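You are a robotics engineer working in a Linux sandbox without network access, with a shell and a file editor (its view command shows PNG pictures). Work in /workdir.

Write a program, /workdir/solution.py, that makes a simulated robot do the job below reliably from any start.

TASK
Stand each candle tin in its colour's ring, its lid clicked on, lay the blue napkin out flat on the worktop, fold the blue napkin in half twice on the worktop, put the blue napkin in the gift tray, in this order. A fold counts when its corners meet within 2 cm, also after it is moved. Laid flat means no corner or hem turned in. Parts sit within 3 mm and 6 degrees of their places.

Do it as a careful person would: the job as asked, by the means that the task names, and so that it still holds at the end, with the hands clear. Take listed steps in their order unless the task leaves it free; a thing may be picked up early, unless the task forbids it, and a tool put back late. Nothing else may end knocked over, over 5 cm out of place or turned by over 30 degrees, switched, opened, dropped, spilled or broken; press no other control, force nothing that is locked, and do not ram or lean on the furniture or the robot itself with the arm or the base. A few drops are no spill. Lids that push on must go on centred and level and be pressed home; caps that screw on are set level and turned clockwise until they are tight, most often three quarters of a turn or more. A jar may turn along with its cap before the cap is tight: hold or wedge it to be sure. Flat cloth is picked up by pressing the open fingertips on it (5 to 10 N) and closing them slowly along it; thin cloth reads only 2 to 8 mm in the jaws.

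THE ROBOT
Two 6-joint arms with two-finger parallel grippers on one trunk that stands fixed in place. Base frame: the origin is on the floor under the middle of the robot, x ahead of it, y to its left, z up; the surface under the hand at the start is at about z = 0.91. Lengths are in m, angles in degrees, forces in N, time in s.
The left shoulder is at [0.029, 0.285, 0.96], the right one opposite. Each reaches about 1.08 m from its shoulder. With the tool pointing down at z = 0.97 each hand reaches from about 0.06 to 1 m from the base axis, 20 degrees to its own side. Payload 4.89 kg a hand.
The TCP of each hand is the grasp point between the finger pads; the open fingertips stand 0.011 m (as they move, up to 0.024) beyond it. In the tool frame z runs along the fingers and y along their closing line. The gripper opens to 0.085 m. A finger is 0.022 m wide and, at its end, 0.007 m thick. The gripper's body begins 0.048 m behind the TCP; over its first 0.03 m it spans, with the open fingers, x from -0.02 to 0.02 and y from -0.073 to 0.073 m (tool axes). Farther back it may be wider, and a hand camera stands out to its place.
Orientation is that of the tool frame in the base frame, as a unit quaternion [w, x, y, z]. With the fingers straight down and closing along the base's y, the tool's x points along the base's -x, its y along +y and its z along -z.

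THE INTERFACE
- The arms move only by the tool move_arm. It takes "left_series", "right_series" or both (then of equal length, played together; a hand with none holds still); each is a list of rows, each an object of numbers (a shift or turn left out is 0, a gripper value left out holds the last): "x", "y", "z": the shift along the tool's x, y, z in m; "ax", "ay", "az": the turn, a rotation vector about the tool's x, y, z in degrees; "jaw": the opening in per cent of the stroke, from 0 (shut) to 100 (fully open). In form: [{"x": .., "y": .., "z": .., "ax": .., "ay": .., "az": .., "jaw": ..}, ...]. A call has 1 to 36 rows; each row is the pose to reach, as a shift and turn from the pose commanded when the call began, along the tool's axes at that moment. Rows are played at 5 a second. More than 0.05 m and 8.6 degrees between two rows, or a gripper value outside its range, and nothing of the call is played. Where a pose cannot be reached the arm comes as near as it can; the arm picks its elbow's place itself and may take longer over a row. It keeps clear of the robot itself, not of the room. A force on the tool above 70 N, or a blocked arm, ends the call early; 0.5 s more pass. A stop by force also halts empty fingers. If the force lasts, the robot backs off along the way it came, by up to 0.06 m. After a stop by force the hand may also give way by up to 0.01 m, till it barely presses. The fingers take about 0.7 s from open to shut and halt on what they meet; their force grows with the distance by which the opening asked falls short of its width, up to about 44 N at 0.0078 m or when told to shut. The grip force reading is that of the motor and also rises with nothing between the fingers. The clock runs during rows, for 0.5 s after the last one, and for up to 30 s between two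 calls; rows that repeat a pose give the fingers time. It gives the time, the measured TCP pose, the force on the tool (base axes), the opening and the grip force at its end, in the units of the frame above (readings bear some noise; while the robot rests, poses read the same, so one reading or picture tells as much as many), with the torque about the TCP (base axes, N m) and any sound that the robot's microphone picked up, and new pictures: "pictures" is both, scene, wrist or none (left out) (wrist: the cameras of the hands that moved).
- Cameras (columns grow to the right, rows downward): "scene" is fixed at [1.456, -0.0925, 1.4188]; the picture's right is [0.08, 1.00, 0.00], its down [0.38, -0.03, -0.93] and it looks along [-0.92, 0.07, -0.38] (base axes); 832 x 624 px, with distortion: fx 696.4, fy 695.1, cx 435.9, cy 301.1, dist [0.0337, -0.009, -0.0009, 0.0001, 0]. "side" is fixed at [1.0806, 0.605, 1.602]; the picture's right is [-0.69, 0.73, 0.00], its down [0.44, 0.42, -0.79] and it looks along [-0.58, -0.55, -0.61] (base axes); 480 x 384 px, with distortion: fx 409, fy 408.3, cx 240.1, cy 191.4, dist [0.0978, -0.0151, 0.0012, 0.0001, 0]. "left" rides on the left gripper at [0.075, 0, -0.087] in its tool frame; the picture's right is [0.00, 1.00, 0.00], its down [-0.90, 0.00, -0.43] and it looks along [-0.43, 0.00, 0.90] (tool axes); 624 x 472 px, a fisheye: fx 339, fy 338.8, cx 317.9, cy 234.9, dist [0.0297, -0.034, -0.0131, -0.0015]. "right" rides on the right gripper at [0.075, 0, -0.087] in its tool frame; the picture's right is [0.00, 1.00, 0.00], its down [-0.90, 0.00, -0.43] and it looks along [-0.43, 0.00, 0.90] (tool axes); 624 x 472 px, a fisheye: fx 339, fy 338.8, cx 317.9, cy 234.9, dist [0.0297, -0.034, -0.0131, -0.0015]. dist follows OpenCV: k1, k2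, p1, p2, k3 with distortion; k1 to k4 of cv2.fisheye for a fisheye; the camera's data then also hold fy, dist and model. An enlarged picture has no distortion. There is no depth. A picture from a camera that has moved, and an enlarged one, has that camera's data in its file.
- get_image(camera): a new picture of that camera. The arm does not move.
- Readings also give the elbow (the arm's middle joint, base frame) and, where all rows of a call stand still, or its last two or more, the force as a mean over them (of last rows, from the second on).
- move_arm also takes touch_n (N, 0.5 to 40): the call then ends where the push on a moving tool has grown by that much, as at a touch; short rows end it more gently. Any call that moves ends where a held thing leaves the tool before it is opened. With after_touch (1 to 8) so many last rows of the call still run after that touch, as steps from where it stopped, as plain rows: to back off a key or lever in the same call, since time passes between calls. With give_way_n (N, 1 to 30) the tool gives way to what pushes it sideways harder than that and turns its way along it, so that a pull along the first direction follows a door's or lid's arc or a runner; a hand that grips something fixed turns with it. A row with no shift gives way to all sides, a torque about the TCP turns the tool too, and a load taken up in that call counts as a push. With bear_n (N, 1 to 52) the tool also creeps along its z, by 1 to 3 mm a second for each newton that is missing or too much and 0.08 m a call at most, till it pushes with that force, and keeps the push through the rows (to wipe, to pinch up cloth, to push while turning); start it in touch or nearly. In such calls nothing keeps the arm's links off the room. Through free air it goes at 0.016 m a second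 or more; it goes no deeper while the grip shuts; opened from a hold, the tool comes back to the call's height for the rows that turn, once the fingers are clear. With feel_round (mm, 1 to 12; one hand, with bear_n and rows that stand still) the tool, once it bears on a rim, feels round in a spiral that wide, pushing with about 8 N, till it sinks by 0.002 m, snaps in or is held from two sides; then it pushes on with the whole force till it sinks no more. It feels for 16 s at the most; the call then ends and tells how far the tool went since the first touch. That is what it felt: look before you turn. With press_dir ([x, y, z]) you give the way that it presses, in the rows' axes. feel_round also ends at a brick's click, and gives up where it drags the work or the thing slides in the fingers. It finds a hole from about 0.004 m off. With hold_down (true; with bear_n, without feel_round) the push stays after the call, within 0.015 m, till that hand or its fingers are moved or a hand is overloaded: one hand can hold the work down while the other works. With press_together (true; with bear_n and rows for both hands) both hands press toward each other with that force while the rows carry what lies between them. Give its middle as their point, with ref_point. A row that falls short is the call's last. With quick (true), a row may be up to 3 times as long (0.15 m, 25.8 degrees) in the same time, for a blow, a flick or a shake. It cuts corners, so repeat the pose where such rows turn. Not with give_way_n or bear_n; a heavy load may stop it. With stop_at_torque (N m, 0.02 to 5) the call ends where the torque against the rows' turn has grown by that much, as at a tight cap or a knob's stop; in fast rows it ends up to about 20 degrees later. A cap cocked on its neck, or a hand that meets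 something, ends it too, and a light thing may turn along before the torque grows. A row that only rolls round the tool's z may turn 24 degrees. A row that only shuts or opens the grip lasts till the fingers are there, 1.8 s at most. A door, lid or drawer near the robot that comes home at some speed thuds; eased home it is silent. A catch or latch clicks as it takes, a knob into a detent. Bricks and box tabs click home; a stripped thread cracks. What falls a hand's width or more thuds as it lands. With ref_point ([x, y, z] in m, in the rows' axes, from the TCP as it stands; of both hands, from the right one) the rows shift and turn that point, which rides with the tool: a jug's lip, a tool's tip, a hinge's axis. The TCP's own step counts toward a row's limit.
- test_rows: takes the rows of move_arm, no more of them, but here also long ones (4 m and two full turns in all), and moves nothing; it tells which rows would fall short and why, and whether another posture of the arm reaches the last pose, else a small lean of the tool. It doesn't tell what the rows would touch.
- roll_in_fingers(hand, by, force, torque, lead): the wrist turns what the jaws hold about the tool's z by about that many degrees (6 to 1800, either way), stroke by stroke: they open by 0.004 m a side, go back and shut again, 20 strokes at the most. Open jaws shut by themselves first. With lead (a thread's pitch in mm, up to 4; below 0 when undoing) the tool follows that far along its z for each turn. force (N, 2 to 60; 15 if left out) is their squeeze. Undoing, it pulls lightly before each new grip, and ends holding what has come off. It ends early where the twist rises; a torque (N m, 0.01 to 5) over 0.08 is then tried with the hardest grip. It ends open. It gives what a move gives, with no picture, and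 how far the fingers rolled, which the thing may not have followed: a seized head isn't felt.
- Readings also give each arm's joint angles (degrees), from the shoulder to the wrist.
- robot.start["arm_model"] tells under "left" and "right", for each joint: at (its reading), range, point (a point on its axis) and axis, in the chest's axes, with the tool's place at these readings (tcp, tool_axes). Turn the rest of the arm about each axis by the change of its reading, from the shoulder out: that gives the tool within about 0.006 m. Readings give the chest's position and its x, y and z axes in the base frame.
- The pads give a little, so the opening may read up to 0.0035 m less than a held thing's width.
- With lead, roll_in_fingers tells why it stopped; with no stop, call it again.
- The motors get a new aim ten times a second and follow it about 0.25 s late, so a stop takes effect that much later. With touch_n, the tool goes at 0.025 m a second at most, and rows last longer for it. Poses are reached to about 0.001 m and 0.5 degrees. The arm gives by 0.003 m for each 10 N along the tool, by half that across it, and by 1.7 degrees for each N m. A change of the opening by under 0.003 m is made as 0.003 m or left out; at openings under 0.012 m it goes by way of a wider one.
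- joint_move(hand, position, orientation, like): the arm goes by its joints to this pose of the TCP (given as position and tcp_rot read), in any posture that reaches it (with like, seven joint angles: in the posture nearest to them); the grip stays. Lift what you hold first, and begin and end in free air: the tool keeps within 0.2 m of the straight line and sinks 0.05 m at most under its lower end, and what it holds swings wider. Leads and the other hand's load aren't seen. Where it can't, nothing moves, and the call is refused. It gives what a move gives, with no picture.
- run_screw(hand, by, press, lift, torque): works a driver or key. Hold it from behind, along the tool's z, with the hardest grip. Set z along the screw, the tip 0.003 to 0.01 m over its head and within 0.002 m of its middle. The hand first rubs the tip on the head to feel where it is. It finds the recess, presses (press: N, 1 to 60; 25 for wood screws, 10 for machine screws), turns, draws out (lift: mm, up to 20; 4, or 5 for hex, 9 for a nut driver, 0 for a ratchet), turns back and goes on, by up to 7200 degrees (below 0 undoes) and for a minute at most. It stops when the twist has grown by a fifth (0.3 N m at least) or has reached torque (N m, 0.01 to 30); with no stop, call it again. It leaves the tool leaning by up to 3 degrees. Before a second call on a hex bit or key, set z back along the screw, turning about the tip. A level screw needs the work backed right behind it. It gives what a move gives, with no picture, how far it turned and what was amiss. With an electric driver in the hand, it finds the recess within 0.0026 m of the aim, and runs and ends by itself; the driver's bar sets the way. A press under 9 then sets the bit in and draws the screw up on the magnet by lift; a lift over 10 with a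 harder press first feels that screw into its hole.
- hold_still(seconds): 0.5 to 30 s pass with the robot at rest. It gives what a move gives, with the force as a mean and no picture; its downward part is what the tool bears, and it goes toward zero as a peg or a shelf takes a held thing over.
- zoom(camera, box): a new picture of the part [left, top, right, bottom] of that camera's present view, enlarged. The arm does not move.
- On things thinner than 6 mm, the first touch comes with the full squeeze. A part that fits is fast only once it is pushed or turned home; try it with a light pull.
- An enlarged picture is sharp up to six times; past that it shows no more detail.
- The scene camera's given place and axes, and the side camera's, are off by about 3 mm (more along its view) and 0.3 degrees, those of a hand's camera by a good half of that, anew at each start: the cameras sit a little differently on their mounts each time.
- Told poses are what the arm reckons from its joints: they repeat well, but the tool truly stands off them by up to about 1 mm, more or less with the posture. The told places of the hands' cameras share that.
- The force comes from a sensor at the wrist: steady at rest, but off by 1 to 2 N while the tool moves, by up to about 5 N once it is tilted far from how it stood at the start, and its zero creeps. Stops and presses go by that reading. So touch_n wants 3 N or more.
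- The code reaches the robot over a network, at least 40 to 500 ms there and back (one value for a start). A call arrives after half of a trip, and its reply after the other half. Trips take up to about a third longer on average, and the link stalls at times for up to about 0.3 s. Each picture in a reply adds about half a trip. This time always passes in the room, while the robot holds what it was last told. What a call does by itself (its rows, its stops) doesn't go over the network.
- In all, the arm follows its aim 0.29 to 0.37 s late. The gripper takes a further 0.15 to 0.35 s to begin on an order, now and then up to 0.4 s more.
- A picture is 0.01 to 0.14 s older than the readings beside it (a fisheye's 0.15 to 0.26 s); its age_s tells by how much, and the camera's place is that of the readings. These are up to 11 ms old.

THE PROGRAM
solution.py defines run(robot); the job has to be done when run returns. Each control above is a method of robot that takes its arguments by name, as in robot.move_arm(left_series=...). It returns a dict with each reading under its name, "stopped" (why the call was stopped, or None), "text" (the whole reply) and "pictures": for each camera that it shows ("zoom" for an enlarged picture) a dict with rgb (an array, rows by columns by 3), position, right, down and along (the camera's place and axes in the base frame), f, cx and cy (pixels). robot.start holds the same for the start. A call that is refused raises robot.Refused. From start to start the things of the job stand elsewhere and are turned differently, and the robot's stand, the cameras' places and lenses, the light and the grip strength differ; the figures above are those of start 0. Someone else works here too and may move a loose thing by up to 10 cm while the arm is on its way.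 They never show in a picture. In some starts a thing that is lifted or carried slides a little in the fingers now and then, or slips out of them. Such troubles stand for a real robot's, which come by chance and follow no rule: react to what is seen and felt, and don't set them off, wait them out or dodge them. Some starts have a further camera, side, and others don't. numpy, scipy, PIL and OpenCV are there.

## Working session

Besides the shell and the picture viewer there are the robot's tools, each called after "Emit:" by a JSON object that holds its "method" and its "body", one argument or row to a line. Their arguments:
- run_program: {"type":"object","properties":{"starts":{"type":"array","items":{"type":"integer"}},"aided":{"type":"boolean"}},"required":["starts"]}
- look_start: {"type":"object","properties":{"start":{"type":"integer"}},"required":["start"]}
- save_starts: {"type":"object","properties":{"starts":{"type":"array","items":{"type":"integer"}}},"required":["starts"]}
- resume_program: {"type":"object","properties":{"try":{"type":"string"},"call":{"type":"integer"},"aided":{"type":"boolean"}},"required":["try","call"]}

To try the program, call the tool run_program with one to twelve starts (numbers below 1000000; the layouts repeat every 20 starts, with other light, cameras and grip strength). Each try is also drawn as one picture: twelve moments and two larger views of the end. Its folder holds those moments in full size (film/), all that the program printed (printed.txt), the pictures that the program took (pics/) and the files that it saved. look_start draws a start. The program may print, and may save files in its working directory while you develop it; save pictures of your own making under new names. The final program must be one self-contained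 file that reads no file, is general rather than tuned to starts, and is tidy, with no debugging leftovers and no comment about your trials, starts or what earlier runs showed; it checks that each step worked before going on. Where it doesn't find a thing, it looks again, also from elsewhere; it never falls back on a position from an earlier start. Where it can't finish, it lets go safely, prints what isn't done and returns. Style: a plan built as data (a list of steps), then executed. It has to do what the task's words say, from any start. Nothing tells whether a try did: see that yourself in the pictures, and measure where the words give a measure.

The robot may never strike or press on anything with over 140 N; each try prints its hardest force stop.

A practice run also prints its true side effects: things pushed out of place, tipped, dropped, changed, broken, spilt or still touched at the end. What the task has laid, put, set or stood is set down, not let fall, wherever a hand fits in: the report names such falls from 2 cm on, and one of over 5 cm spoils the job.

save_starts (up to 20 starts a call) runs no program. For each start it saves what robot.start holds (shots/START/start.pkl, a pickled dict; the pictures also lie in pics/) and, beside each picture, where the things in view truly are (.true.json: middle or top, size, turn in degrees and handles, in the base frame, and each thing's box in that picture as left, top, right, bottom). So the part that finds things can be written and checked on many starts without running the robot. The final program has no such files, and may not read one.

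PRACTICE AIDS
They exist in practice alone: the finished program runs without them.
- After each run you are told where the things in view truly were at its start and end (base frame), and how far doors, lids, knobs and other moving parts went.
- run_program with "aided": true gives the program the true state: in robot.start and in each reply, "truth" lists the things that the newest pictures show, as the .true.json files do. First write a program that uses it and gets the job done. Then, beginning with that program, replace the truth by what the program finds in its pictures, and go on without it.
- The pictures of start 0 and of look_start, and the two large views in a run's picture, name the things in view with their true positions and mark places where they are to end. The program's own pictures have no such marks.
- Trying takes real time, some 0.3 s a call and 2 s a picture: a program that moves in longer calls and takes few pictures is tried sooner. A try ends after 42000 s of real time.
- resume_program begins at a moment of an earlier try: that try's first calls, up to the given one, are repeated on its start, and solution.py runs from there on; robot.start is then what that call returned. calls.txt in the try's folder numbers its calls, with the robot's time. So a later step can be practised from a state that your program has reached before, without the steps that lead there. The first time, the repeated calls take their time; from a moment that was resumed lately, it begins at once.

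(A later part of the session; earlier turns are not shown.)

Emit:
{"method": "run_program", "body": {
  "starts": [103,107,108,111,112,114,116,118],
  "aided": true
}}

```text
start 103: the program ran to its end; ended at 195 s after 87 calls; force stops 0; side effects: none; picture: runs/011_start103/film.png
truly, at the start (base frame, m): candle tin middle [0.619, -0.154, 0.927], turned -116.0 degrees; candle tin middle [0.581, -0.239, 0.927], turned 129.0 degrees; candle tin middle [0.707, -0.15, 0.927], turned 179.0 degrees; candle tin middle [0.711, -0.231, 0.927], turned 145.0 degrees; tin lid middle [0.567, -0.336, 0.916], turned -94.0 degrees; tin lid middle [0.599, -0.452, 0.916], turned 166.0 degrees; tin lid middle [0.72, -0.352, 0.916], turned -64.0 degrees; tin lid middle [0.726, -0.453, 0.916], turned 92.0 degrees; blue napkin middle [0.674, 0.081, 0.924], its own corners [[0.713, 0.114, 0.911], [0.737, 0.02, 0.911], [0.607, 0.001, 0.911], [0.626, 0.218, 0.911]], 31% lying open; worktop top [0.9, 0.17, 0.91], turned -90.0 degrees; gift tray top [0.655, 0.414, 0.914], turned -90.0 degrees; gift tray middle [0.655, 0.49, 0.922], turned -90.0 degrees
truly, at the end (base frame, m): candle tin middle [0.619, -0.154, 0.927], turned -116.0 degrees; candle tin middle [0.581, -0.239, 0.927], turned 129.0 degrees; candle tin middle [0.707, -0.15, 0.927], turned 179.0 degrees; candle tin middle [0.711, -0.231, 0.927], turned 145.0 degrees; tin lid middle [0.567, -0.336, 0.916], turned -94.0 degrees; tin lid middle [0.599, -0.452, 0.916], turned 166.0 degrees; tin lid middle [0.72, -0.352, 0.916], turned -64.0 degrees; tin lid middle [0.726, -0.453, 0.916], turned 92.0 degrees; blue napkin middle [0.615, 0.103, 0.913], its own corners [[0.758, 0.04, 0.915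], [0.491, 0.068, 0.886], [0.489, 0.074, 0.87], [0.75, 0.052, 0.912]], 27% lying open; worktop top [0.9, 0.17, 0.91], turned -90.0 degrees; gift tray top [0.655, 0.414, 0.914], turned -90.0 degrees; scallop shell middle [0.826, 0.366, 0.919], turned -134.0 degrees; whelk shell middle [0.885, 0.375, 0.926], turned 69.0 degrees; whelk shell middle [0.81, 0.422, 0.923], turned 64.0 degrees; cockle shell middle [0.939, 0.359, 0.921], turned -98.0 degrees; cockle shell middle [0.871, 0.428, 0.922], turned -137.0 degrees
truly, parts that move: kitchen scale tare button slides from 0 (shut) to 2 (open) mm: -0 at the start, -0 to -0 on the way, -0 at the end; top linen drawer unit drawer slides from 0 (shut) to 475 (open) mm: -0 at the start, -0 to -0 on the way, -0 at the end
112 trouble with "the napkin folded once": the arm did not get there
131 trouble with "the napkin folded once": it is out of shape
155 trouble with "the napkin laid out flat": the fingers did not take the cloth
189 trouble with "the napkin laid out flat": the fingers did not take the cloth
195 NOT DONE: the napkin laid out flat
195 NOT DONE: the napkin folded once
195 NOT DONE: the napkin folded twice
195 NOT DONE: the napkin put in the tray

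start 107: the program ran to its end; ended at 261 s after 107 calls; force stops 0; side effects: none; picture: runs/011_start107/film.png
truly, at the start (base frame, m): candle tin middle [0.502, -0.166, 0.927], turned 44.0 degrees; candle tin middle [0.541, -0.283, 0.927], turned 179.0 degrees; candle tin middle [0.683, -0.153, 0.927], turned -151.0 degrees; candle tin middle [0.665, -0.25, 0.927], turned -171.0 degrees; tin lid middle [0.535, -0.359, 0.916], turned -86.0 degrees; tin lid middle [0.51, -0.497, 0.916], turned -85.0 degrees; tin lid middle [0.68, -0.368, 0.916], turned -55.0 degrees; tin lid middle [0.588, -0.487, 0.916], turned -79.0 degrees; blue napkin middle [0.624, 0.022, 0.924], its own corners [[0.65, 0.06, 0.911], [0.703, -0.018, 0.911], [0.595, -0.08, 0.911], [0.525, 0.096, 0.911]], 33% lying open; worktop top [0.85, 0.12, 0.91], turned -90.0 degrees; gift tray top [0.605, 0.364, 0.914], turned -90.0 degrees; gift tray middle [0.605, 0.44, 0.922], turned -90.0 degrees; scallop shell middle [0.776, 0.316, 0.919], turned -134.0 degrees; whelk shell middle [0.761, 0.372, 0.923], turned 64.0 degrees; whelk shell middle [0.835, 0.325, 0.926], turned 69.0 degrees; cockle shell middle [0.76, 0.422, 0.921], turned -74.0 degrees
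truly, at the end (base frame, m): candle tin middle [0.502, -0.166, 0.927], turned 44.0 degrees; candle tin middle [0.541, -0.283, 0.927], turned 179.0 degrees; candle tin middle [0.683, -0.153, 0.927], turned -151.0 degrees; candle tin middle [0.665, -0.25, 0.927], turned -171.0 degrees; tin lid middle [0.535, -0.359, 0.916], turned -86.0 degrees; tin lid middle [0.51, -0.497, 0.916], turned -85.0 degrees; tin lid middle [0.68, -0.368, 0.916], turned -55.0 degrees; tin lid middle [0.588, -0.487, 0.916], turned -79.0 degrees; blue napkin middle [0.628, 0.063, 0.911], its own corners [[0.482, -0.087, 0.918], [0.487, 0.207, 0.923], [0.775, 0.209, 0.911], [0.759, -0.063, 0.911]], 98% lying open; worktop top [0.85, 0.12, 0.91], turned -90.0 degrees; gift tray top [0.605, 0.364, 0.914], turned -90.0 degrees; tea towel middle [0.84, -0.325, 0.913], its own corners [[0.726, -0.492, 0.911], [0.731, -0.49, 0.913], [0.73, -0.484, 0.914], [0.73, -0.479, 0.916]], 27% lying open; top linen drawer unit drawer middle [0.692, -0.255, 0.776], slid to -0.0 (shut 0.0, open 0.475); scallop shell middle [0.776, 0.316, 0.919], turned -134.0 degrees
truly, parts that move: kitchen scale tare button slides from 0 (shut) to 2 (open) mm: -0 at the start, -0 to -0 on the way, -0 at the end; top linen drawer unit drawer slides from 0 (shut) to 475 (open) mm: -0 at the start, -0 to -0 on the way, -0 at the end
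137 trouble with "the napkin folded once": the arm did not get there
155 trouble with "the napkin folded once": it is out of shape
202 trouble with "the napkin laid out flat": it does not lie flat yet
261 NOT DONE: the napkin folded once
261 NOT DONE: the napkin folded twice
261 NOT DONE: the napkin put in the tray

start 108: the program ran to its end; ended at 151 s after 77 calls; force stops 0; side effects: none; picture: runs/011_start108/film.png
truly, at the start (base frame, m): candle tin middle [0.753, -0.185, 0.927], turned -71.0 degrees; candle tin middle [0.662, -0.31, 0.927], turned -109.0 degrees; candle tin middle [0.726, -0.451, 0.927], turned 125.0 degrees; candle tin middle [0.758, -0.3, 0.927], turned 8.0 degrees; tin lid middle [0.628, -0.183, 0.916], turned -115.0 degrees; tin lid middle [0.602, -0.531, 0.916], turned -3.0 degrees; tin lid middle [0.629, -0.426, 0.916], turned 156.0 degrees; tin lid middle [0.716, -0.548, 0.916], turned 172.0 degrees; blue napkin middle [0.727, 0.007, 0.928], its own corners [[0.766, 0.037, 0.911], [0.792, -0.05, 0.911], [0.629, -0.049, 0.911], [0.708, 0.143, 0.911]], 31% lying open; worktop top [0.95, 0.07, 0.91], turned -90.0 degrees; gift tray top [0.705, 0.314, 0.914], turned -90.0 degrees; top linen drawer unit drawer middle [0.792, -0.305, 0.776], slid to -0.0 (shut 0.0, open 0.475); tea towel middle [0.94, -0.375, 0.913], its own corners [[0.826, -0.542, 0.911], [0.831, -0.54, 0.913], [0.83, -0.534, 0.914], [0.83, -0.529, 0.916]], 27% lying open
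truly, at the end (base frame, m): candle tin middle [0.753, -0.185, 0.927], turned -71.0 degrees; candle tin middle [0.662, -0.31, 0.927], turned -109.0 degrees; candle tin middle [0.726, -0.451, 0.927], turned 125.0 degrees; candle tin middle [0.758, -0.3, 0.927], turned 8.0 degrees; tin lid middle [0.628, -0.183, 0.916], turned -115.0 degrees; tin lid middle [0.602, -0.531, 0.916], turned -3.0 degrees; tin lid middle [0.629, -0.426, 0.916], turned 156.0 degrees; tin lid middle [0.716, -0.548, 0.916], turned 172.0 degrees; blue napkin middle [0.728, 0.012, 0.911], its own corners [[0.582, 0.162, 0.917], [0.583, -0.135, 0.922], [0.873, -0.137, 0.918], [0.87, 0.156, 0.921]], 100% lying open; worktop top [0.95, 0.07, 0.91], turned -90.0 degrees; gift tray top [0.705, 0.314, 0.914], turned -90.0 degrees
truly, parts that move: top linen drawer unit drawer slides from 0 (shut) to 475 (open) mm: -0 at the start, -0 to -0 on the way, -0 at the end; second linen drawer unit drawer slides from 0 (shut) to 475 (open) mm: 0 at the start, 0 to 0 on the way, 0 at the end
97 trouble with "the napkin folded once": the fingers did not take the cloth
107 trouble with "the napkin folded once": it is out of shape
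151 NOT DONE: the napkin folded once
151 NOT DONE: the napkin folded twice
151 NOT DONE: the napkin put in the tray

start 111: the program ran to its end; ended at 230 s after 88 calls; force stops 0; side effects: none; picture: runs/011_start111/film.png
truly, at the start (base frame, m): candle tin middle [0.468, -0.319, 0.927], turned 105.0 degrees; candle tin middle [0.428, -0.458, 0.927], turned 81.0 degrees; candle tin middle [0.65, -0.268, 0.927], turned -97.0 degrees; candle tin middle [0.585, -0.436, 0.927], turned 41.0 degrees; tin lid middle [0.422, -0.549, 0.916], turned -92.0 degrees; tin lid middle [0.459, -0.627, 0.916], turned -83.0 degrees; tin lid middle [0.575, -0.546, 0.916], turned -88.0 degrees; tin lid middle [0.578, -0.624, 0.916], turned 165.0 degrees; blue napkin middle [0.518, -0.104, 0.927], its own corners [[0.544, -0.044, 0.911], [0.589, -0.129, 0.911], [0.486, -0.196, 0.911], [0.417, 0.0, 0.911]], 35% lying open; worktop top [0.75, -0.03, 0.91], turned -90.0 degrees; gift tray top [0.505, 0.214, 0.914], turned -90.0 degrees; scallop shell middle [0.676, 0.166, 0.919], turned -134.0 degrees; gift tray middle [0.505, 0.29, 0.922], turned -90.0 degrees; whelk shell middle [0.66, 0.222, 0.923], turned 64.0 degrees; whelk shell middle [0.735, 0.175, 0.926], turned 69.0 degrees; cockle shell middle [0.66, 0.272, 0.921], turned -74.0 degrees
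truly, at the end (base frame, m): candle tin middle [0.468, -0.319, 0.927], turned 105.0 degrees; candle tin middle [0.428, -0.458, 0.927], turned 81.0 degrees; candle tin middle [0.65, -0.268, 0.927], turned -97.0 degrees; candle tin middle [0.585, -0.436, 0.927], turned 41.0 degrees; tin lid middle [0.422, -0.549, 0.916], turned -92.0 degrees; tin lid middle [0.459, -0.627, 0.916], turned -83.0 degrees; tin lid middle [0.575, -0.546, 0.916], turned -88.0 degrees; tin lid middle [0.578, -0.624, 0.916], turned 165.0 degrees; blue napkin middle [0.524, -0.067, 0.911], its own corners [[0.384, 0.083, 0.922], [0.374, -0.207, 0.911], [0.666, -0.218, 0.918], [0.671, 0.078, 0.922]], 99% lying open; worktop top [0.75, -0.03, 0.91], turned -90.0 degrees; gift tray top [0.505, 0.214, 0.914], turned -90.0 degrees; gift tray middle [0.505, 0.29, 0.922], turned -90.0 degrees; scallop shell middle [0.668, 0.338, 0.92], turned -86.0 degrees; cockle shell middle [0.66, 0.272, 0.921], turned -74.0 degrees; whelk shell middle [0.66, 0.222, 0.923], turned 64.0 degrees; whelk shell middle [0.73, 0.341, 0.926], turned -51.0 degrees
truly, parts that move: kitchen scale tare button slides from 0 (shut) to 2 (open) mm: -0 at the start, -0 to -0 on the way, -0 at the end; top linen drawer unit drawer slides from 0 (shut) to 475 (open) mm: -0 at the start, -0 to -0 on the way, -0 at the end
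73 trouble with "the napkin laid out flat": the fingers did not take the cloth
168 trouble with "the napkin folded once": the fingers did not take the cloth
179 trouble with "the napkin folded once": it is out of shape
230 NOT DONE: the napkin folded once
230 NOT DONE: the napkin folded twice
230 NOT DONE: the napkin put in the tray

start 112: the program ran to its end; ended at 240 s after 102 calls; force stops 0; side effects: gf napkin on the floor; picture: runs/011_start112/film.png
truly, at the start (base frame, m): candle tin middle [0.573, -0.284, 0.927], turned -104.0 degrees; candle tin middle [0.565, -0.378, 0.927], turned 134.0 degrees; candle tin middle [0.541, -0.488, 0.927], turned -23.0 degrees; candle tin middle [0.653, -0.337, 0.927], turned 3.0 degrees; tin lid middle [0.621, -0.485, 0.916], turned -97.0 degrees; tin lid middle [0.59, -0.574, 0.916], turned -89.0 degrees; tin lid middle [0.725, -0.436, 0.916], turned -168.0 degrees; tin lid middle [0.687, -0.585, 0.916], turned -119.0 degrees; blue napkin middle [0.707, -0.094, 0.929], its own corners [[0.732, -0.063, 0.911], [0.777, -0.111, 0.911], [0.655, -0.191, 0.911], [0.609, -0.011, 0.911]], 29% lying open; worktop top [0.9, 0.02, 0.91], turned -90.0 degrees; gift tray top [0.655, 0.264, 0.914], turned -90.0 degrees; gift tray middle [0.655, 0.34, 0.922], turned -90.0 degrees
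truly, at the end (base frame, m): candle tin middle [0.573, -0.284, 0.927], turned -104.0 degrees; candle tin middle [0.565, -0.378, 0.927], turned 134.0 degrees; candle tin middle [0.541, -0.488, 0.927], turned -23.0 degrees; candle tin middle [0.653, -0.337, 0.927], turned 3.0 degrees; tin lid middle [0.621, -0.485, 0.916], turned -97.0 degrees; tin lid middle [0.59, -0.574, 0.916], turned -89.0 degrees; tin lid middle [0.725, -0.436, 0.916], turned -168.0 degrees; tin lid middle [0.687, -0.585, 0.916], turned -119.0 degrees; blue napkin middle [0.474, 0.367, 0.012], its own corners [[0.425, 0.493, 0.005], [0.406, 0.292, 0.003], [0.562, 0.258, 0.011], [0.448, 0.403, 0.001]], 29% lying open; worktop top [0.9, 0.02, 0.91], turned -90.0 degrees; gift tray top [0.655, 0.264, 0.914], turned -90.0 degrees; scallop shell middle [0.826, 0.216, 0.919], turned -134.0 degrees; whelk shell middle [0.885, 0.225, 0.926], turned 69.0 degrees; whelk shell middle [0.811, 0.272, 0.923], turned 64.0 degrees; cockle shell middle [0.939, 0.209, 0.921], turned -98.0 degrees; top linen drawer unit drawer middle [0.742, -0.355, 0.776], slid to -0.0 (shut 0.0, open 0.475)
truly, parts that move: kitchen scale tare button slides from 0 (shut) to 2 (open) mm: -0 at the start, -0 to -0 on the way, -0 at the end; top linen drawer unit drawer slides from 0 (shut) to 475 (open) mm: -0 at the start, -0 to -0 on the way, -0 at the end
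121 trouble with "the napkin folded once": the arm did not get there
141 trouble with "the napkin folded once": it is out of shape
170 trouble with "the napkin laid out flat": stopped in row 11 (left hand): the held thing left the tool
236 trouble with "the napkin laid out flat": the napkin is not to be seen
240 NOT DONE: the napkin laid out flat
240 NOT DONE: the napkin folded once
240 NOT DONE: the napkin folded twice
240 NOT DONE: the napkin put in the tray

start 114: the program ran to its end; ended at 170 s after 81 calls; force stops 0; side effects: none; picture: runs/011_start114/film.png
truly, at the start (base frame, m): candle tin middle [0.517, -0.331, 0.927], turned -107.0 degrees; candle tin middle [0.627, -0.266, 0.927], turned 1.0 degrees; candle tin middle [0.634, -0.353, 0.927], turned 165.0 degrees; candle tin middle [0.613, -0.436, 0.927], turned -107.0 degrees; tin lid middle [0.521, -0.442, 0.916], turned -144.0 degrees; tin lid middle [0.526, -0.577, 0.916], turned 30.0 degrees; tin lid middle [0.636, -0.537, 0.916], turned 2.0 degrees; tin lid middle [0.637, -0.631, 0.916], turned -106.0 degrees; blue napkin middle [0.594, -0.102, 0.928], its own corners [[0.616, -0.06, 0.911], [0.661, -0.152, 0.911], [0.542, -0.168, 0.911], [0.51, 0.01, 0.911]], 30% lying open; worktop top [0.85, -0.03, 0.91], turned -90.0 degrees; gift tray top [0.605, 0.214, 0.914], turned -90.0 degrees
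truly, at the end (base frame, m): candle tin middle [0.517, -0.331, 0.927], turned -107.0 degrees; candle tin middle [0.626, -0.267, 0.927], turned 2.0 degrees; candle tin middle [0.634, -0.353, 0.927], turned 165.0 degrees; candle tin middle [0.613, -0.436, 0.927], turned -107.0 degrees; tin lid middle [0.521, -0.442, 0.916], turned -144.0 degrees; tin lid middle [0.526, -0.577, 0.916], turned 30.0 degrees; tin lid middle [0.636, -0.537, 0.916], turned 2.0 degrees; tin lid middle [0.637, -0.631, 0.916], turned -106.0 degrees; blue napkin middle [0.625, -0.1, 0.912], its own corners [[0.487, 0.048, 0.921], [0.488, -0.241, 0.922], [0.762, -0.245, 0.911], [0.762, 0.043, 0.92]], 94% lying open; worktop top [0.85, -0.03, 0.91], turned -90.0 degrees; gift tray top [0.605, 0.214, 0.914], turned -90.0 degrees; gift tray middle [0.605, 0.29, 0.922], turned -90.0 degrees; scallop shell middle [0.768, 0.338, 0.92], turned -86.0 degrees; cockle shell middle [0.76, 0.272, 0.921], turned -74.0 degrees; whelk shell middle [0.76, 0.222, 0.923], turned 64.0 degrees; kitchen scale tare button middle [0.754, 0.53, 0.929], slid to -0.0 (shut 0.0, open 0.002)
truly, parts that move: kitchen scale tare button slides from 0 (shut) to 2 (open) mm: -0 at the start, -0 to -0 on the way, -0 at the end; top linen drawer unit drawer slides from 0 (shut) to 475 (open) mm: -0 at the start, -0 to -0 on the way, -0 at the end
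91 trouble with "the napkin laid out flat": it does not lie flat yet
155 trouble with "the napkin folded once": the fingers did not take the cloth
165 trouble with "the napkin folded once": it is out of shape
169 NOT DONE: the napkin folded once
169 NOT DONE: the napkin folded twice
169 NOT DONE: the napkin put in the tray

start 116: the program ran to its end; ended at 198 s after 87 calls; force stops 0; side effects: none; picture: runs/011_start116/film.png
truly, at the start (base frame, m): candle tin middle [0.512, -0.118, 0.927], turned -114.0 degrees; candle tin middle [0.539, -0.227, 0.927], turned -40.0 degrees; candle tin middle [0.691, -0.073, 0.927], turned -83.0 degrees; candle tin middle [0.596, -0.106, 0.927], turned -37.0 degrees; tin lid middle [0.519, -0.334, 0.916], turned 34.0 degrees; tin lid middle [0.502, -0.449, 0.916], turned -20.0 degrees; tin lid middle [0.655, -0.234, 0.916], turned 178.0 degrees; tin lid middle [0.634, -0.341, 0.916], turned -40.0 degrees; blue napkin middle [0.621, 0.135, 0.927], its own corners [[0.676, 0.171, 0.911], [0.67, 0.097, 0.911], [0.554, 0.078, 0.91], [0.576, 0.273, 0.911]], 30% lying open; worktop top [0.85, 0.17, 0.91], turned -90.0 degrees; gift tray top [0.605, 0.414, 0.914], turned -90.0 degrees; gift tray middle [0.605, 0.49, 0.922], turned -90.0 degrees; tea towel middle [0.84, -0.275, 0.913], its own corners [[0.726, -0.442, 0.911], [0.731, -0.44, 0.913], [0.73, -0.434, 0.914], [0.73, -0.429, 0.916]], 27% lying open; top linen drawer unit drawer middle [0.692, -0.205, 0.776], slid to -0.0 (shut 0.0, open 0.475); whelk shell middle [0.761, 0.422, 0.923], turned 64.0 degrees; scallop shell middle [0.776, 0.366, 0.919], turned -134.0 degrees
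truly, at the end (base frame, m): candle tin middle [0.512, -0.118, 0.927], turned -114.0 degrees; candle tin middle [0.539, -0.227, 0.927], turned -40.0 degrees; candle tin middle [0.691, -0.073, 0.927], turned -83.0 degrees; candle tin middle [0.596, -0.106, 0.927], turned -37.0 degrees; tin lid middle [0.519, -0.334, 0.916], turned 34.0 degrees; tin lid middle [0.502, -0.449, 0.916], turned -20.0 degrees; tin lid middle [0.655, -0.234, 0.916], turned 178.0 degrees; tin lid middle [0.634, -0.341, 0.916], turned -40.0 degrees; blue napkin middle [0.567, 0.106, 0.913], its own corners [[0.703, 0.042, 0.911], [0.429, 0.08, 0.897], [0.436, 0.091, 0.881], [0.705, 0.052, 0.911]], 29% lying open; worktop top [0.85, 0.17, 0.91], turned -90.0 degrees; gift tray top [0.605, 0.414, 0.914], turned -90.0 degrees; scallop shell middle [0.776, 0.366, 0.919], turned -134.0 degrees; whelk shell middle [0.835, 0.375, 0.926], turned 69.0 degrees; whelk shell middle [0.761, 0.422, 0.923], turned 64.0 degrees; cockle shell middle [0.889, 0.359, 0.921], turned -98.0 degrees; cockle shell middle [0.821, 0.428, 0.922], turned -137.0 degrees
truly, parts that move: top linen drawer unit drawer slides from 0 (shut) to 475 (open) mm: -0 at the start, -0 to -0 on the way, -0 at the end; kitchen scale tare button slides from 0 (shut) to 2 (open) mm: -0 at the start, -0 to -0 on the way, -0 at the end
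120 trouble with "the napkin folded once": the arm did not get there
136 trouble with "the napkin folded once": it is out of shape
160 trouble with "the napkin laid out flat": the fingers did not take the cloth
191 trouble with "the napkin laid out flat": the fingers did not take the cloth
198 NOT DONE: the napkin laid out flat
198 NOT DONE: the napkin folded once
198 NOT DONE: the napkin folded twice
198 NOT DONE: the napkin put in the tray

start 118: the program ran to its end; ended at 205 s after 87 calls; force stops 0; side effects: none; picture: runs/011_start118/film.png
truly, at the start (base frame, m): candle tin middle [0.478, -0.135, 0.927], turned 152.0 degrees; candle tin middle [0.493, -0.224, 0.927], turned -65.0 degrees; candle tin middle [0.59, -0.089, 0.927], turned 176.0 degrees; candle tin middle [0.637, -0.246, 0.927], turned -158.0 degrees; tin lid middle [0.475, -0.359, 0.916], turned 3.0 degrees; tin lid middle [0.497, -0.45, 0.916], turned -20.0 degrees; tin lid middle [0.579, -0.353, 0.916], turned -89.0 degrees; tin lid middle [0.618, -0.438, 0.916], turned 161.0 degrees; blue napkin middle [0.61, 0.111, 0.928], its own corners [[0.612, 0.16, 0.92], [0.683, 0.104, 0.911], [0.598, -0.003, 0.911], [0.475, 0.168, 0.911]], 32% lying open; worktop top [0.8, 0.17, 0.91], turned -90.0 degrees; gift tray top [0.555, 0.414, 0.914], turned -90.0 degrees; tea towel middle [0.79, -0.275, 0.913], its own corners [[0.676, -0.442, 0.911], [0.681, -0.44, 0.913], [0.68, -0.434, 0.914], [0.68, -0.429, 0.916]], 27% lying open; top linen drawer unit drawer middle [0.642, -0.205, 0.776], slid to -0.0 (shut 0.0, open 0.475); scallop shell middle [0.726, 0.366, 0.919], turned -134.0 degrees; whelk shell middle [0.711, 0.422, 0.923], turned 64.0 degrees; gift tray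 middle [0.555, 0.49, 0.922], turned -90.0 degrees
truly, at the end (base frame, m): candle tin middle [0.478, -0.135, 0.927], turned 152.0 degrees; candle tin middle [0.493, -0.224, 0.927], turned -65.0 degrees; candle tin middle [0.59, -0.089, 0.927], turned 176.0 degrees; candle tin middle [0.637, -0.246, 0.927], turned -158.0 degrees; tin lid middle [0.475, -0.359, 0.916], turned 3.0 degrees; tin lid middle [0.497, -0.45, 0.916], turned -20.0 degrees; tin lid middle [0.579, -0.353, 0.916], turned -89.0 degrees; tin lid middle [0.618, -0.438, 0.916], turned 161.0 degrees; blue napkin middle [0.514, 0.098, 0.909], its own corners [[0.651, 0.041, 0.911], [0.397, 0.067, 0.872], [0.399, 0.079, 0.868], [0.653, 0.053, 0.911]], 26% lying open; worktop top [0.8, 0.17, 0.91], turned -90.0 degrees; gift tray top [0.555, 0.414, 0.914], turned -90.0 degrees; scallop shell middle [0.726, 0.366, 0.919], turned -134.0 degrees; whelk shell middle [0.785, 0.375, 0.926], turned 69.0 degrees; whelk shell middle [0.711, 0.422, 0.923], turned 64.0 degrees; cockle shell middle [0.839, 0.359, 0.921], turned -98.0 degrees; cockle shell middle [0.771, 0.428, 0.922], turned -137.0 degrees
truly, parts that move: top linen drawer unit drawer slides from 0 (shut) to 475 (open) mm: -0 at the start, -0 to -0 on the way, -0 at the end; kitchen scale tare button slides from 0 (shut) to 2 (open) mm: -0 at the start, -0 to -0 on the way, -0 at the end
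122 trouble with "the napkin folded once": the arm did not get there
139 trouble with "the napkin folded once": it is out of shape
164 trouble with "the napkin laid out flat": the fingers did not take the cloth
198 trouble with "the napkin laid out flat": the fingers did not take the cloth
205 NOT DONE: the napkin laid out flat
205 NOT DONE: the napkin folded once
205 NOT DONE: the napkin folded twice
205 NOT DONE: the napkin put in the tray
```

```bash
cd /workdir && for s in 103 107 108 111; do echo == $s; grep -v "fit q\|discs q" runs/011_start$s/log.txt | cut -c1-260; done
```

```text
== 103
23 done: the gift tray found
37 done: the right camera calibrated
42 CLOTH q9 ['lay_flat'] sides [143 156 110 193] bulge 38 area 0.285 turn -38 white 3 [[620, 211], [564, 79], [694, -7], [762, 80]]
42   TRUE [[713, 114, 911], [737, 20, 911], [607, 1, 911], [626, 218, 911]] open 0.31 top 0.96 d [ 97 131 136 155 218 227]
42 hem {'left': (array([0.62157564, 0.19544898]), -133.50071113929715), 'right': (array([0.60623972, 0.02155517]), 135.70622612604876)}
55 held [(0.002, 43.0, [0.3, 0.2, -0.2]), (0.0016, 42.5, [0.4, -0.3, 0.1])]
60 held [(0.002, 43.1, [1.0, 0.8, -1.5]), (0.002, 42.9, [-0.3, 0.0, 0.3])]
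63 held [(0.002, 42.5, [1.1, -0.7, -1.3]), (0.002, 42.6, [-0.2, 1.6, 1.0])]
63 half 0.12963808881811906
68 held [(0.002, 42.8, [0.6, -0.3, -0.3]), (0.0016, 42.9, [0.4, -0.2, 0.3])]
74 CLOTH q10 ['lay_flat'] sides [278 249 272 260] bulge 7 area 0.840 turn 0 white 3 [[500, 248], [509, -30], [758, -21], [760, 251]]
74   TRUE [[765, 258, 913], [763, -26, 911], [503, -32, 872], [503, 258, 881]] open 0.89 top 0.916 d [263 264 284 290 386 393]
88 CLOTH q11 ['lay_flat'] sides [286 286 275 287] bulge 6 area 0.964 turn 0 white 3 [[528, 250], [528, -36], [814, -24], [815, 251]]
88   TRUE [[820, 260, 911], [822, -27, 911], [527, -39, 911], [527, 256, 911]] open 1.0 top 0.917 d [287 293 295 295 409 419]
88 done: the napkin laid out flat
102 held [(0.0016, 42.3, [0.3, -0.6, -0.2]), (0.0016, 42.5, [0.4, 0.6, 0.6])]
105 held [(0.0016, 42.6, [0.1, -3.5, -0.3]), (0.0016, 42.9, [0.5, 2.7, 1.0])]
105 half 0.1317817741034801
109 held [(0.0016, 42.6, [-1.0, -0.4, -0.2]), (0.0012, 42.8, [1.6, -0.8, 0.8])]
112   SHORT left [   0.773    0.242    0.941 -180.     -40.      -0.   ] [-0.    -0.105  0.073  0.704 14.932 -0.385] [-1.6 -0.5 -0.4]
112   SHORT right [  0.509   0.242   0.941   0.    -27.587  -8.421] [ 1.000e-03 -9.200e-02  6.100e-02 -2.360e-01 -7.000e-02  7.436e+00] [-0.4  2.   1.4]
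112 trouble with "the napkin folded once": the arm did not get there
131 CLOTH q12 ['fold_once'] sides [ 93 260  78 253] bulge 10 area 0.248 turn -2 white 2 [[503, 153], [498, 60], [758, 49], [755, 127]]
131   TRUE [[767, 47, 916], [492, 53, 894], [492, 71, 869], [757, 58, 913]] open 0.3 top 0.94 d [ 15  31 266 269 276 280]
131 trouble with "the napkin folded once": it is out of shape
135 CLOTH q13 ['lay_flat'] sides [ 91 261  77 253] bulge 11 area 0.247 turn -2 white 2 [[504, 153], [497, 62], [758, 49], [756, 126]]
135   TRUE [[767, 47, 916], [492, 53, 894], [492, 71, 869], [757, 58, 913]] open 0.3 top 0.94 d [ 15  31 266 269 276 280]
135 hem {'left': (array([0.5138312 , 0.14093425]), -5.547876492569216), 'right': (array([0.74382395, 0.11630229]), 173.85904761297593)}
155 held [(0.002, 26.0, [0.2, -0.7, 3.5]), (0.0, 34.8, [0.5, 0.0, 0.8])]
155 trouble with "the napkin laid out flat": the fingers did not take the cloth
168 CLOTH q14 ['lay_flat'] sides [ 70 263  77 257] bulge 6 area 0.231 turn -5 white 0 [[497, 146], [494, 76], [755, 47], [753, 124]]
168   TRUE [[764, 44, 915], [487, 68, 890], [483, 78, 873], [755, 56, 912]] open 0.28 top 0.935 d [ 15  20 269 276 279 286]
168 hem {'left': (array([0.50716524, 0.13426516]), 5.462803399075142), 'right': (array([0.73996588, 0.11515059]), 174.1015994124178)}
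189 held [(0.0028, 42.7, [0.3, 0.5, 0.9]), (0.0, 34.2, [0.1, -0.3, 0.2])]
189 trouble with "the napkin laid out flat": the fingers did not take the cloth
195 NOT DONE: the napkin laid out flat
195 NOT DONE: the napkin folded once
195 NOT DONE: the napkin folded twice
195 NOT DONE: the napkin put in the tray
195 cal {'left': array([ 0.0001787 ,  0.00260299, -0.00458465]), 'right': array([-0.00229715,  0.00160586,  0.00142362])} edge 0.5109999999999999 tray [0.654 0.586] 0.0 real 1151
195 {'w': 0.026, 'lean': 40}
== 107
27 done: the gift tray found
42 done: the right camera calibrated
47 CLOTH q9 ['lay_flat'] sides [124 175 114 190] bulge 49 area 0.298 turn -15 white 3 [[520, 110], [525, -14], [698, -43], [706, 71]]
47   TRUE [[650, 60, 911], [703, -18, 911], [595, -80, 911], [525, 96, 911]] open 0.33 top 0.957 d [ 94 125 130 150 189 211]
47 hem {'left': (array([0.52571341, 0.09528099]), -111.75975563026827), 'right': (array([ 0.58751393, -0.05975797]), 153.73178005738902)}
67 held [(0.0021, 43.6, [0.1, -0.2, 0.9]), (0.0016, 44.2, [-0.1, -0.2, -0.5])]
72 held [(0.0021, 43.6, [0.0, 0.7, 0.6]), (0.0016, 44.3, [-1.2, 0.5, -0.8])]
75 held [(0.0021, 43.2, [0.3, -0.7, 0.7]), (0.0016, 44.3, [-0.6, 1.4, -0.3])]
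75 half 0.12145941104309892
81 held [(0.0021, 43.6, [0.2, -0.1, 0.0]), (0.0016, 44.0, [0.3, 0.5, -0.5])]
87 CLOTH q10 ['lay_flat'] sides [279 257 278 235] bulge 5 area 0.816 turn 4 white 3 [[458, 211], [455, -68], [711, -46], [692, 231]]
87   TRUE [[697, 239, 911], [715, -48, 911], [455, -69, 880], [458, 190, 873]] open 0.86 top 0.916 d [247 259 263 288 352 393]
102 CLOTH q11 ['lay_flat'] sides [268 287 279 286] bulge 9 area 0.957 turn 0 white 3 [[487, 219], [483, -49], [770, -49], [773, 230]]
102   TRUE [[777, 239, 911], [776, -51, 911], [482, -52, 911], [495, 212, 911]] open 0.98 top 0.921 d [264 283 290 294 385 414]
102 done: the napkin laid out flat
125 held [(0.0021, 44.1, [0.2, -0.3, 0.8]), (0.0021, 43.7, [0.3, -0.1, 0.2])]
129 held [(0.0021, 44.3, [0.1, -2.2, 0.2]), (0.0021, 43.0, [0.2, 1.7, -0.4])]
129 half 0.13109440881492843
133 held [(0.0016, 44.0, [-0.5, 0.0, 0.1]), (0.0021, 43.7, [0.6, -0.7, -0.6])]
137   SHORT left [   0.722    0.194    0.941 -180.     -40.      -0.   ] [ 0.    -0.078  0.047  0.358  7.732 -0.217] [-1.9  0.  -0.2]
137   SHORT right [  0.46    0.194   0.941   0.    -40.     -0.   ] [ 1.000e-03 -6.400e-02  3.600e-02  0.000e+00  3.529e+00 -2.330e-01] [0.6 0.4 0.1]
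137 trouble with "the napkin folded once": the arm did not get there
155 CLOTH q12 ['fold_once'] sides [ 53 252  63 260] bulge 7 area 0.184 turn -9 white 2 [[449, 108], [446, 55], [694, 10], [707, 72]]
155   TRUE [[704, 6, 911], [428, 45, 896], [430, 52, 889], [690, 35, 912]] open 0.24 top 0.942 d [ 10  32 262 263 279 279]
155 trouble with "the napkin folded once": it is out of shape
160 CLOTH q13 ['lay_flat'] sides [ 53 253  63 260] bulge 7 area 0.184 turn -9 white 2 [[449, 108], [446, 55], [695, 10], [707, 72]]
160   TRUE [[704, 6, 911], [428, 45, 896], [430, 52, 889], [690, 35, 912]] open 0.24 top 0.942 d [ 10  32 262 263 279 279]
160 hem {'left': (array([0.45855335, 0.09533529]), -2.2816687513155074), 'right': (array([0.69399202, 0.06328859]), 170.8389341264994)}
180 held [(0.0016, 43.7, [-0.1, 0.3, 0.5]), (0.0021, 43.4, [-0.2, 0.2, -0.6])]
186 held [(0.0016, 44.1, [0.1, 0.3, 0.5]), (0.0021, 44.4, [-0.2, 0.6, -0.9])]
188 held [(0.0016, 43.7, [0.0, -2.2, 0.8]), (0.0021, 44.0, [-0.5, 2.2, -0.3])]
188 half 0.13112209407525893
193 held [(0.0016, 43.6, [0.6, -1.7, 0.6]), (0.0021, 43.8, [0.8, 1.6, -0.4])]
199 CLOTH q14 ['lay_flat'] sides [294 129 284 195] bulge 21 area 0.553 turn -16 white 1 [[455, 235], [432, -58], [550, -109], [636, 162]]
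199   TRUE [[551, -117, 911], [640, 164, 911], [496, 243, 912], [550, -12, 911]] open 0.59 top 0.92 d [105 164 198 261 295 364]
202 CLOTH q15 ['lay_flat'] sides [292 129 283 197] bulge 22 area 0.557 turn -16 white 1 [[452, 234], [432, -57], [550, -108], [635, 162]]
202   TRUE [[551, -117, 911], [640, 164, 911], [496, 243, 912], [550, -12, 911]] open 0.59 top 0.92 d [105 164 198 261 295 364]
202 trouble with "the napkin laid out flat": it does not lie flat yet
207 CLOTH q16 ['lay_flat'] sides [295 125 285 194] bulge 20 area 0.549 turn -17 white 1 [[456, 236], [436, -58], [550, -109], [636, 163]]
207   TRUE [[551, -117, 911], [640, 164, 911], [496, 243, 912], [550, -12, 911]] open 0.59 top 0.92 d [105 164 198 261 295 364]
209 CLOTH q17 ['lay_flat'] sides [294 129 284 195] bulge 21 area 0.557 turn -16 white 1 [[454, 235], [431, -58], [549, -109], [635, 162]]
209   TRUE [[551, -117, 911], [640, 164, 911], [496, 243, 912], [550, -12, 911]] open 0.59 top 0.92 d [105 164 198 261 295 364]
209 hem {'left': (array([0.6203788 , 0.15724194]), -115.76869393767171), 'right': (array([ 0.54159999, -0.09501458]), 77.09110600157808)}
228 held [(0.0021, 43.7, [0.1, -0.2, 0.2]), (0.0021, 42.6, [0.5, -0.3, -0.6])]
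232 held [(0.0016, 43.2, [0.4, 0.3, 0.3]), (0.0021, 42.9, [-0.1, 0.4, -0.8])]
234 held [(0.0016, 44.0, [-0.5, -1.6, 0.7]), (0.0021, 42.6, [-0.4, 1.6, -0.3])]
234 half 0.13435647646001225
239 held [(0.0016, 44.1, [-0.1, 0.3, 0.4]), (0.0021, 42.5, [0.5, -0.3, -0.8])]
245 CLOTH q18 ['lay_flat'] sides [270 245 269 258] bulge 13 area 0.839 turn 1 white 1 [[446, 190], [461, -80], [705, -62], [703, 207]]
245   TRUE [[444, -88, 872], [438, 203, 875], [709, 208, 911], [694, -61, 911]] open 0.89 top 0.918 d [254 269 273 291 369 399]
261 CLOTH q19 ['lay_flat'] sides [286 287 273 282] bulge 8 area 0.964 turn 1 white 1 [[487, 206], [483, -80], [770, -65], [769, 208]]
261   TRUE [[482, -87, 918], [487, 207, 923], [775, 209, 911], [759, -63, 911]] open 0.98 top 0.923 d [272 278 288 294 383 417]
261 done: the napkin laid out flat
261 NOT DONE: the napkin folded once
261 NOT DONE: the napkin folded twice
261 NOT DONE: the napkin put in the tray
261 cal {'left': array([-0.00056893,  0.00020563, -0.00425164]), 'right': array([-0.00142845, -0.00143049, -0.00037525])} edge 0.462 tray [0.604 0.538] 0.0 real 1476
261 {'w': 0.034, 'lean': 40}
== 108
24 done: the gift tray found
38 done: the right camera calibrated
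41 CLOTH q9 ['lay_flat'] sides [197  83 183 124] bulge 62 area 0.280 turn 35 white 2 [[623, 43], [773, -84], [812, -11], [704, 137]]
41   TRUE [[766, 37, 911], [792, -50, 911], [629, -49, 911], [708, 143, 911]] open 0.31 top 0.966 d [ 91 121 162 163 208 210]
41 hem {'left': (array([0.70232769, 0.12149925]), -139.84544396697555), 'right': (array([ 0.63849292, -0.03108115]), 103.2792530366581)}
54 held [(0.0019, 26.9, [0.2, -0.1, -0.1]), (0.0019, 23.9, [0.2, -0.4, -0.3])]
58 held [(0.0019, 26.6, [0.6, -0.1, -0.8]), (0.0019, 23.8, [0.5, -0.8, -1.1])]
61 held [(0.0019, 27.1, [0.6, -1.8, -0.3]), (0.0019, 24.2, [0.4, 0.4, -0.3])]
61 half 0.1297209421585638
66 held [(0.0019, 27.3, [0.5, -0.1, 0.2]), (0.0019, 23.7, [0.3, -0.7, -0.5])]
72 CLOTH q10 ['lay_flat'] sides [284 249 275 250] bulge 8 area 0.830 turn 0 white 1 [[560, 152], [555, -132], [804, -125], [810, 150]]
72   TRUE [[812, 159, 911], [808, -128, 911], [553, -134, 871], [557, 154, 875]] open 0.86 top 0.915 d [258 258 287 288 379 393]
85 CLOTH q11 ['lay_flat'] sides [281 289 280 289] bulge 6 area 0.979 turn 2 white 3 [[570, 137], [583, -144], [871, -126], [858, 154]]
85   TRUE [[863, 162, 911], [875, -129, 911], [580, -145, 911], [570, 146, 911]] open 1.0 top 0.916 d [291 291 293 295 411 418]
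85 done: the napkin laid out flat
97 held [(0.0016, 26.8, [-0.1, -0.3, 0.0]), (0.0, 22.0, [0.5, -0.6, -0.1])]
97 trouble with "the napkin folded once": the fingers did not take the cloth
107 CLOTH q12 ['fold_once'] sides [284 272 282 263] bulge 7 area 0.921 turn 4 white 3 [[582, 142], [595, -142], [866, -120], [844, 161]]
107   TRUE [[849, 169, 911], [870, -123, 911], [592, -143, 911], [582, 150, 911]] open 0.94 top 0.923 d [268 279 293 293 397 404]
107 trouble with "the napkin folded once": it is out of shape
110 CLOTH q13 ['lay_flat'] sides [285 272 282 263] bulge 8 area 0.922 turn 4 white 3 [[583, 143], [595, -142], [866, -120], [845, 161]]
110   TRUE [[849, 169, 911], [870, -123, 911], [592, -143, 911], [582, 150, 911]] open 0.94 top 0.923 d [268 279 293 293 397 404]
110 hem {'left': (array([0.83468971, 0.14934275]), -86.88700060886089), 'right': (array([ 0.85282601, -0.11141382]), 98.46790205549983)}
122 held [(0.0019, 26.9, [0.2, 0.1, -0.5]), (0.0019, 26.5, [-0.2, -0.8, 0.5])]
126 held [(0.0019, 26.6, [0.9, -0.4, -1.1]), (0.0019, 26.1, [0.8, -0.8, -0.1])]
127 held [(0.0019, 26.9, [0.7, -2.0, -0.3]), (0.0019, 26.8, [-0.1, 1.0, -0.2])]
127 half 0.1338103232029602
132 held [(0.0019, 26.7, [0.3, -2.2, -0.1]), (0.0019, 26.9, [1.2, 1.8, -0.7])]
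138 CLOTH q14 ['lay_flat'] sides [284 250 286 244] bulge 11 area 0.866 turn 0 white 3 [[558, 154], [555, -130], [805, -134], [802, 152]]
138   TRUE [[548, 162, 870], [539, -134, 872], [806, -135, 918], [801, 155, 923]] open 0.9 top 0.923 d [259 271 290 296 393 396]
151 CLOTH q15 ['lay_flat'] sides [289 287 287 290] bulge 3 area 0.988 turn -0 white 1 [[584, 156], [585, -133], [872, -137], [874, 150]]
151   TRUE [[582, 162, 917], [583, -135, 922], [873, -137, 918], [870, 156, 921]] open 1.0 top 0.923 d [288 290 293 297 409 417]
151 done: the napkin laid out flat
151 NOT DONE: the napkin folded once
151 NOT DONE: the napkin folded twice
151 NOT DONE: the napkin put in the tray
151 cal {'left': array([ 0.00134405,  0.00064525, -0.00348869]), 'right': array([-2.75095136e-03, -1.73957247e-04, -2.88321248e-05])} edge 0.5589999999999999 tray [0.706 0.486] 0.0 real 748
151 {'w': 0.026, 'lean': 40}
== 111
27 done: the gift tray found
43 done: the right camera calibrated
48 CLOTH q9 ['lay_flat'] sides [145 193 120 172] bulge 49 area 0.317 turn -9 white 1 [[417, -8], [406, -153], [599, -159], [586, -40]]
48   TRUE [[544, -44, 911], [589, -129, 911], [486, -196, 911], [417, 0, 911]] open 0.35 top 0.962 d [ 96 123 134 163 208 215]
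48 hem {'left': (array([ 0.42556362, -0.02124911]), -103.3954296913225), 'right': (array([ 0.47593515, -0.18902403]), 155.63644689402372)}
73 held [(0.0021, 40.0, [0.2, 0.9, 0.3]), (0.0008, 39.5, [-1.1, 0.1, 0.5])]
73 trouble with "the napkin laid out flat": the fingers did not take the cloth
85 CLOTH q10 ['lay_flat'] sides [167 190 122 167] bulge 52 area 0.348 turn -10 white 3 [[421, -5], [411, -172], [600, -157], [585, -36]]
85   TRUE [[546, -44, 911], [588, -126, 911], [487, -221, 912], [419, 0, 911]] open 0.38 top 0.959 d [ 92 134 139 187 211 231]
85 hem {'left': (array([ 0.4288789 , -0.01863062]), -106.188432230584), 'right': (array([ 0.47570531, -0.2032074 ]), 153.02821865461576)}
110 held [(0.0021, 40.0, [-0.1, 0.2, 0.2]), (0.0021, 39.4, [-0.2, -0.3, -0.2])]
115 held [(0.0021, 39.5, [-0.7, -1.5, -0.3]), (0.0021, 39.2, [0.0, -0.5, 1.1])]
118 held [(0.0021, 40.1, [-0.5, -3.7, 1.1]), (0.0021, 39.7, [0.1, 1.0, 0.2])]
118 half 0.12867709085860587
124 held [(0.0021, 40.2, [0.2, -1.0, 1.3]), (0.0021, 39.8, [0.0, 0.1, 0.0])]
130 CLOTH q11 ['lay_flat'] sides [281 250 276 230] bulge 8 area 0.794 turn 4 white 3 [[357, 48], [359, -233], [608, -210], [586, 65]]
130   TRUE [[590, 75, 911], [607, -207, 926], [352, -236, 874], [357, 49, 857]] open 0.84 top 0.926 d [241 262 283 286 364 393]
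145 CLOTH q12 ['lay_flat'] sides [281 287 277 286] bulge 8 area 0.967 turn -1 white 3 [[384, 70], [374, -211], [661, -214], [670, 63]]
145   TRUE [[674, 75, 911], [663, -213, 919], [373, -214, 911], [379, 77, 911]] open 0.99 top 0.919 d [288 290 291 295 406 417]
145 done: the napkin laid out flat
168 held [(0.0013, 39.8, [-0.6, -0.2, 0.5]), (0.0, 32.1, [0.2, -0.7, 0.1])]
168 trouble with "the napkin folded once": the fingers did not take the cloth
179 CLOTH q13 ['fold_once'] sides [285 263 278 265] bulge 9 area 0.908 turn -1 white 3 [[392, 69], [387, -216], [650, -213], [657, 65]]
179   TRUE [[660, 76, 911], [654, -212, 918], [385, -219, 911], [385, 74, 911]] open 0.93 top 0.926 d [269 275 288 293 393 403]
179 trouble with "the napkin folded once": it is out of shape
184 CLOTH q14 ['lay_flat'] sides [284 263 278 264] bulge 9 area 0.907 turn 0 white 3 [[392, 69], [387, -215], [650, -213], [656, 65]]
184   TRUE [[660, 76, 911], [654, -212, 918], [385, -219, 911], [385, 74, 911]] open 0.93 top 0.926 d [269 275 288 293 393 403]
184 hem {'left': (array([0.64462889, 0.05438966]), -87.64700104486374), 'right': (array([ 0.63970216, -0.2013249 ]), 92.84194601621942)}
197 held [(0.0021, 39.8, [0.7, -0.4, 0.2]), (0.0017, 40.2, [-0.4, -1.0, 0.0])]
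202 held [(0.0021, 40.0, [-0.8, -0.9, -0.1]), (0.0017, 39.6, [-0.1, -0.5, 0.2])]
203 held [(0.0021, 39.7, [-0.2, -3.5, 0.0]), (0.0017, 39.7, [-0.4, 1.4, 0.0])]
203 half 0.13238714523791573
208 held [(0.0021, 40.0, [0.8, 0.1, 1.3]), (0.0017, 40.1, [0.4, -0.2, -0.5])]
215 CLOTH q15 ['lay_flat'] sides [265 263 285 263] bulge 16 area 0.874 turn 3 white 3 [[344, 41], [360, -224], [623, -216], [606, 68]]
215   TRUE [[336, 62, 876], [350, -225, 884], [623, -217, 920], [605, 73, 926]] open 0.92 top 0.926 d [274 275 287 291 394 403]
230 CLOTH q16 ['lay_flat'] sides [280 289 287 288] bulge 6 area 0.971 turn -1 white 3 [[385, 76], [376, -204], [665, -218], [673, 69]]
230   TRUE [[384, 83, 922], [374, -207, 911], [666, -218, 918], [671, 78, 922]] open 0.99 top 0.923 d [287 290 292 296 412 412]
230 done: the napkin laid out flat
230 NOT DONE: the napkin folded once
230 NOT DONE: the napkin folded twice
230 NOT DONE: the napkin put in the tray
230 cal {'left': array([-0.00149893,  0.00099587,  0.00015896]), 'right': array([-0.0021701 , -0.0028624 ,  0.00133208])} edge 0.36100000000000004 tray [0.504 0.386] 0.0 real 1157
230 {'w': 0.026, 'lean': 40}
```

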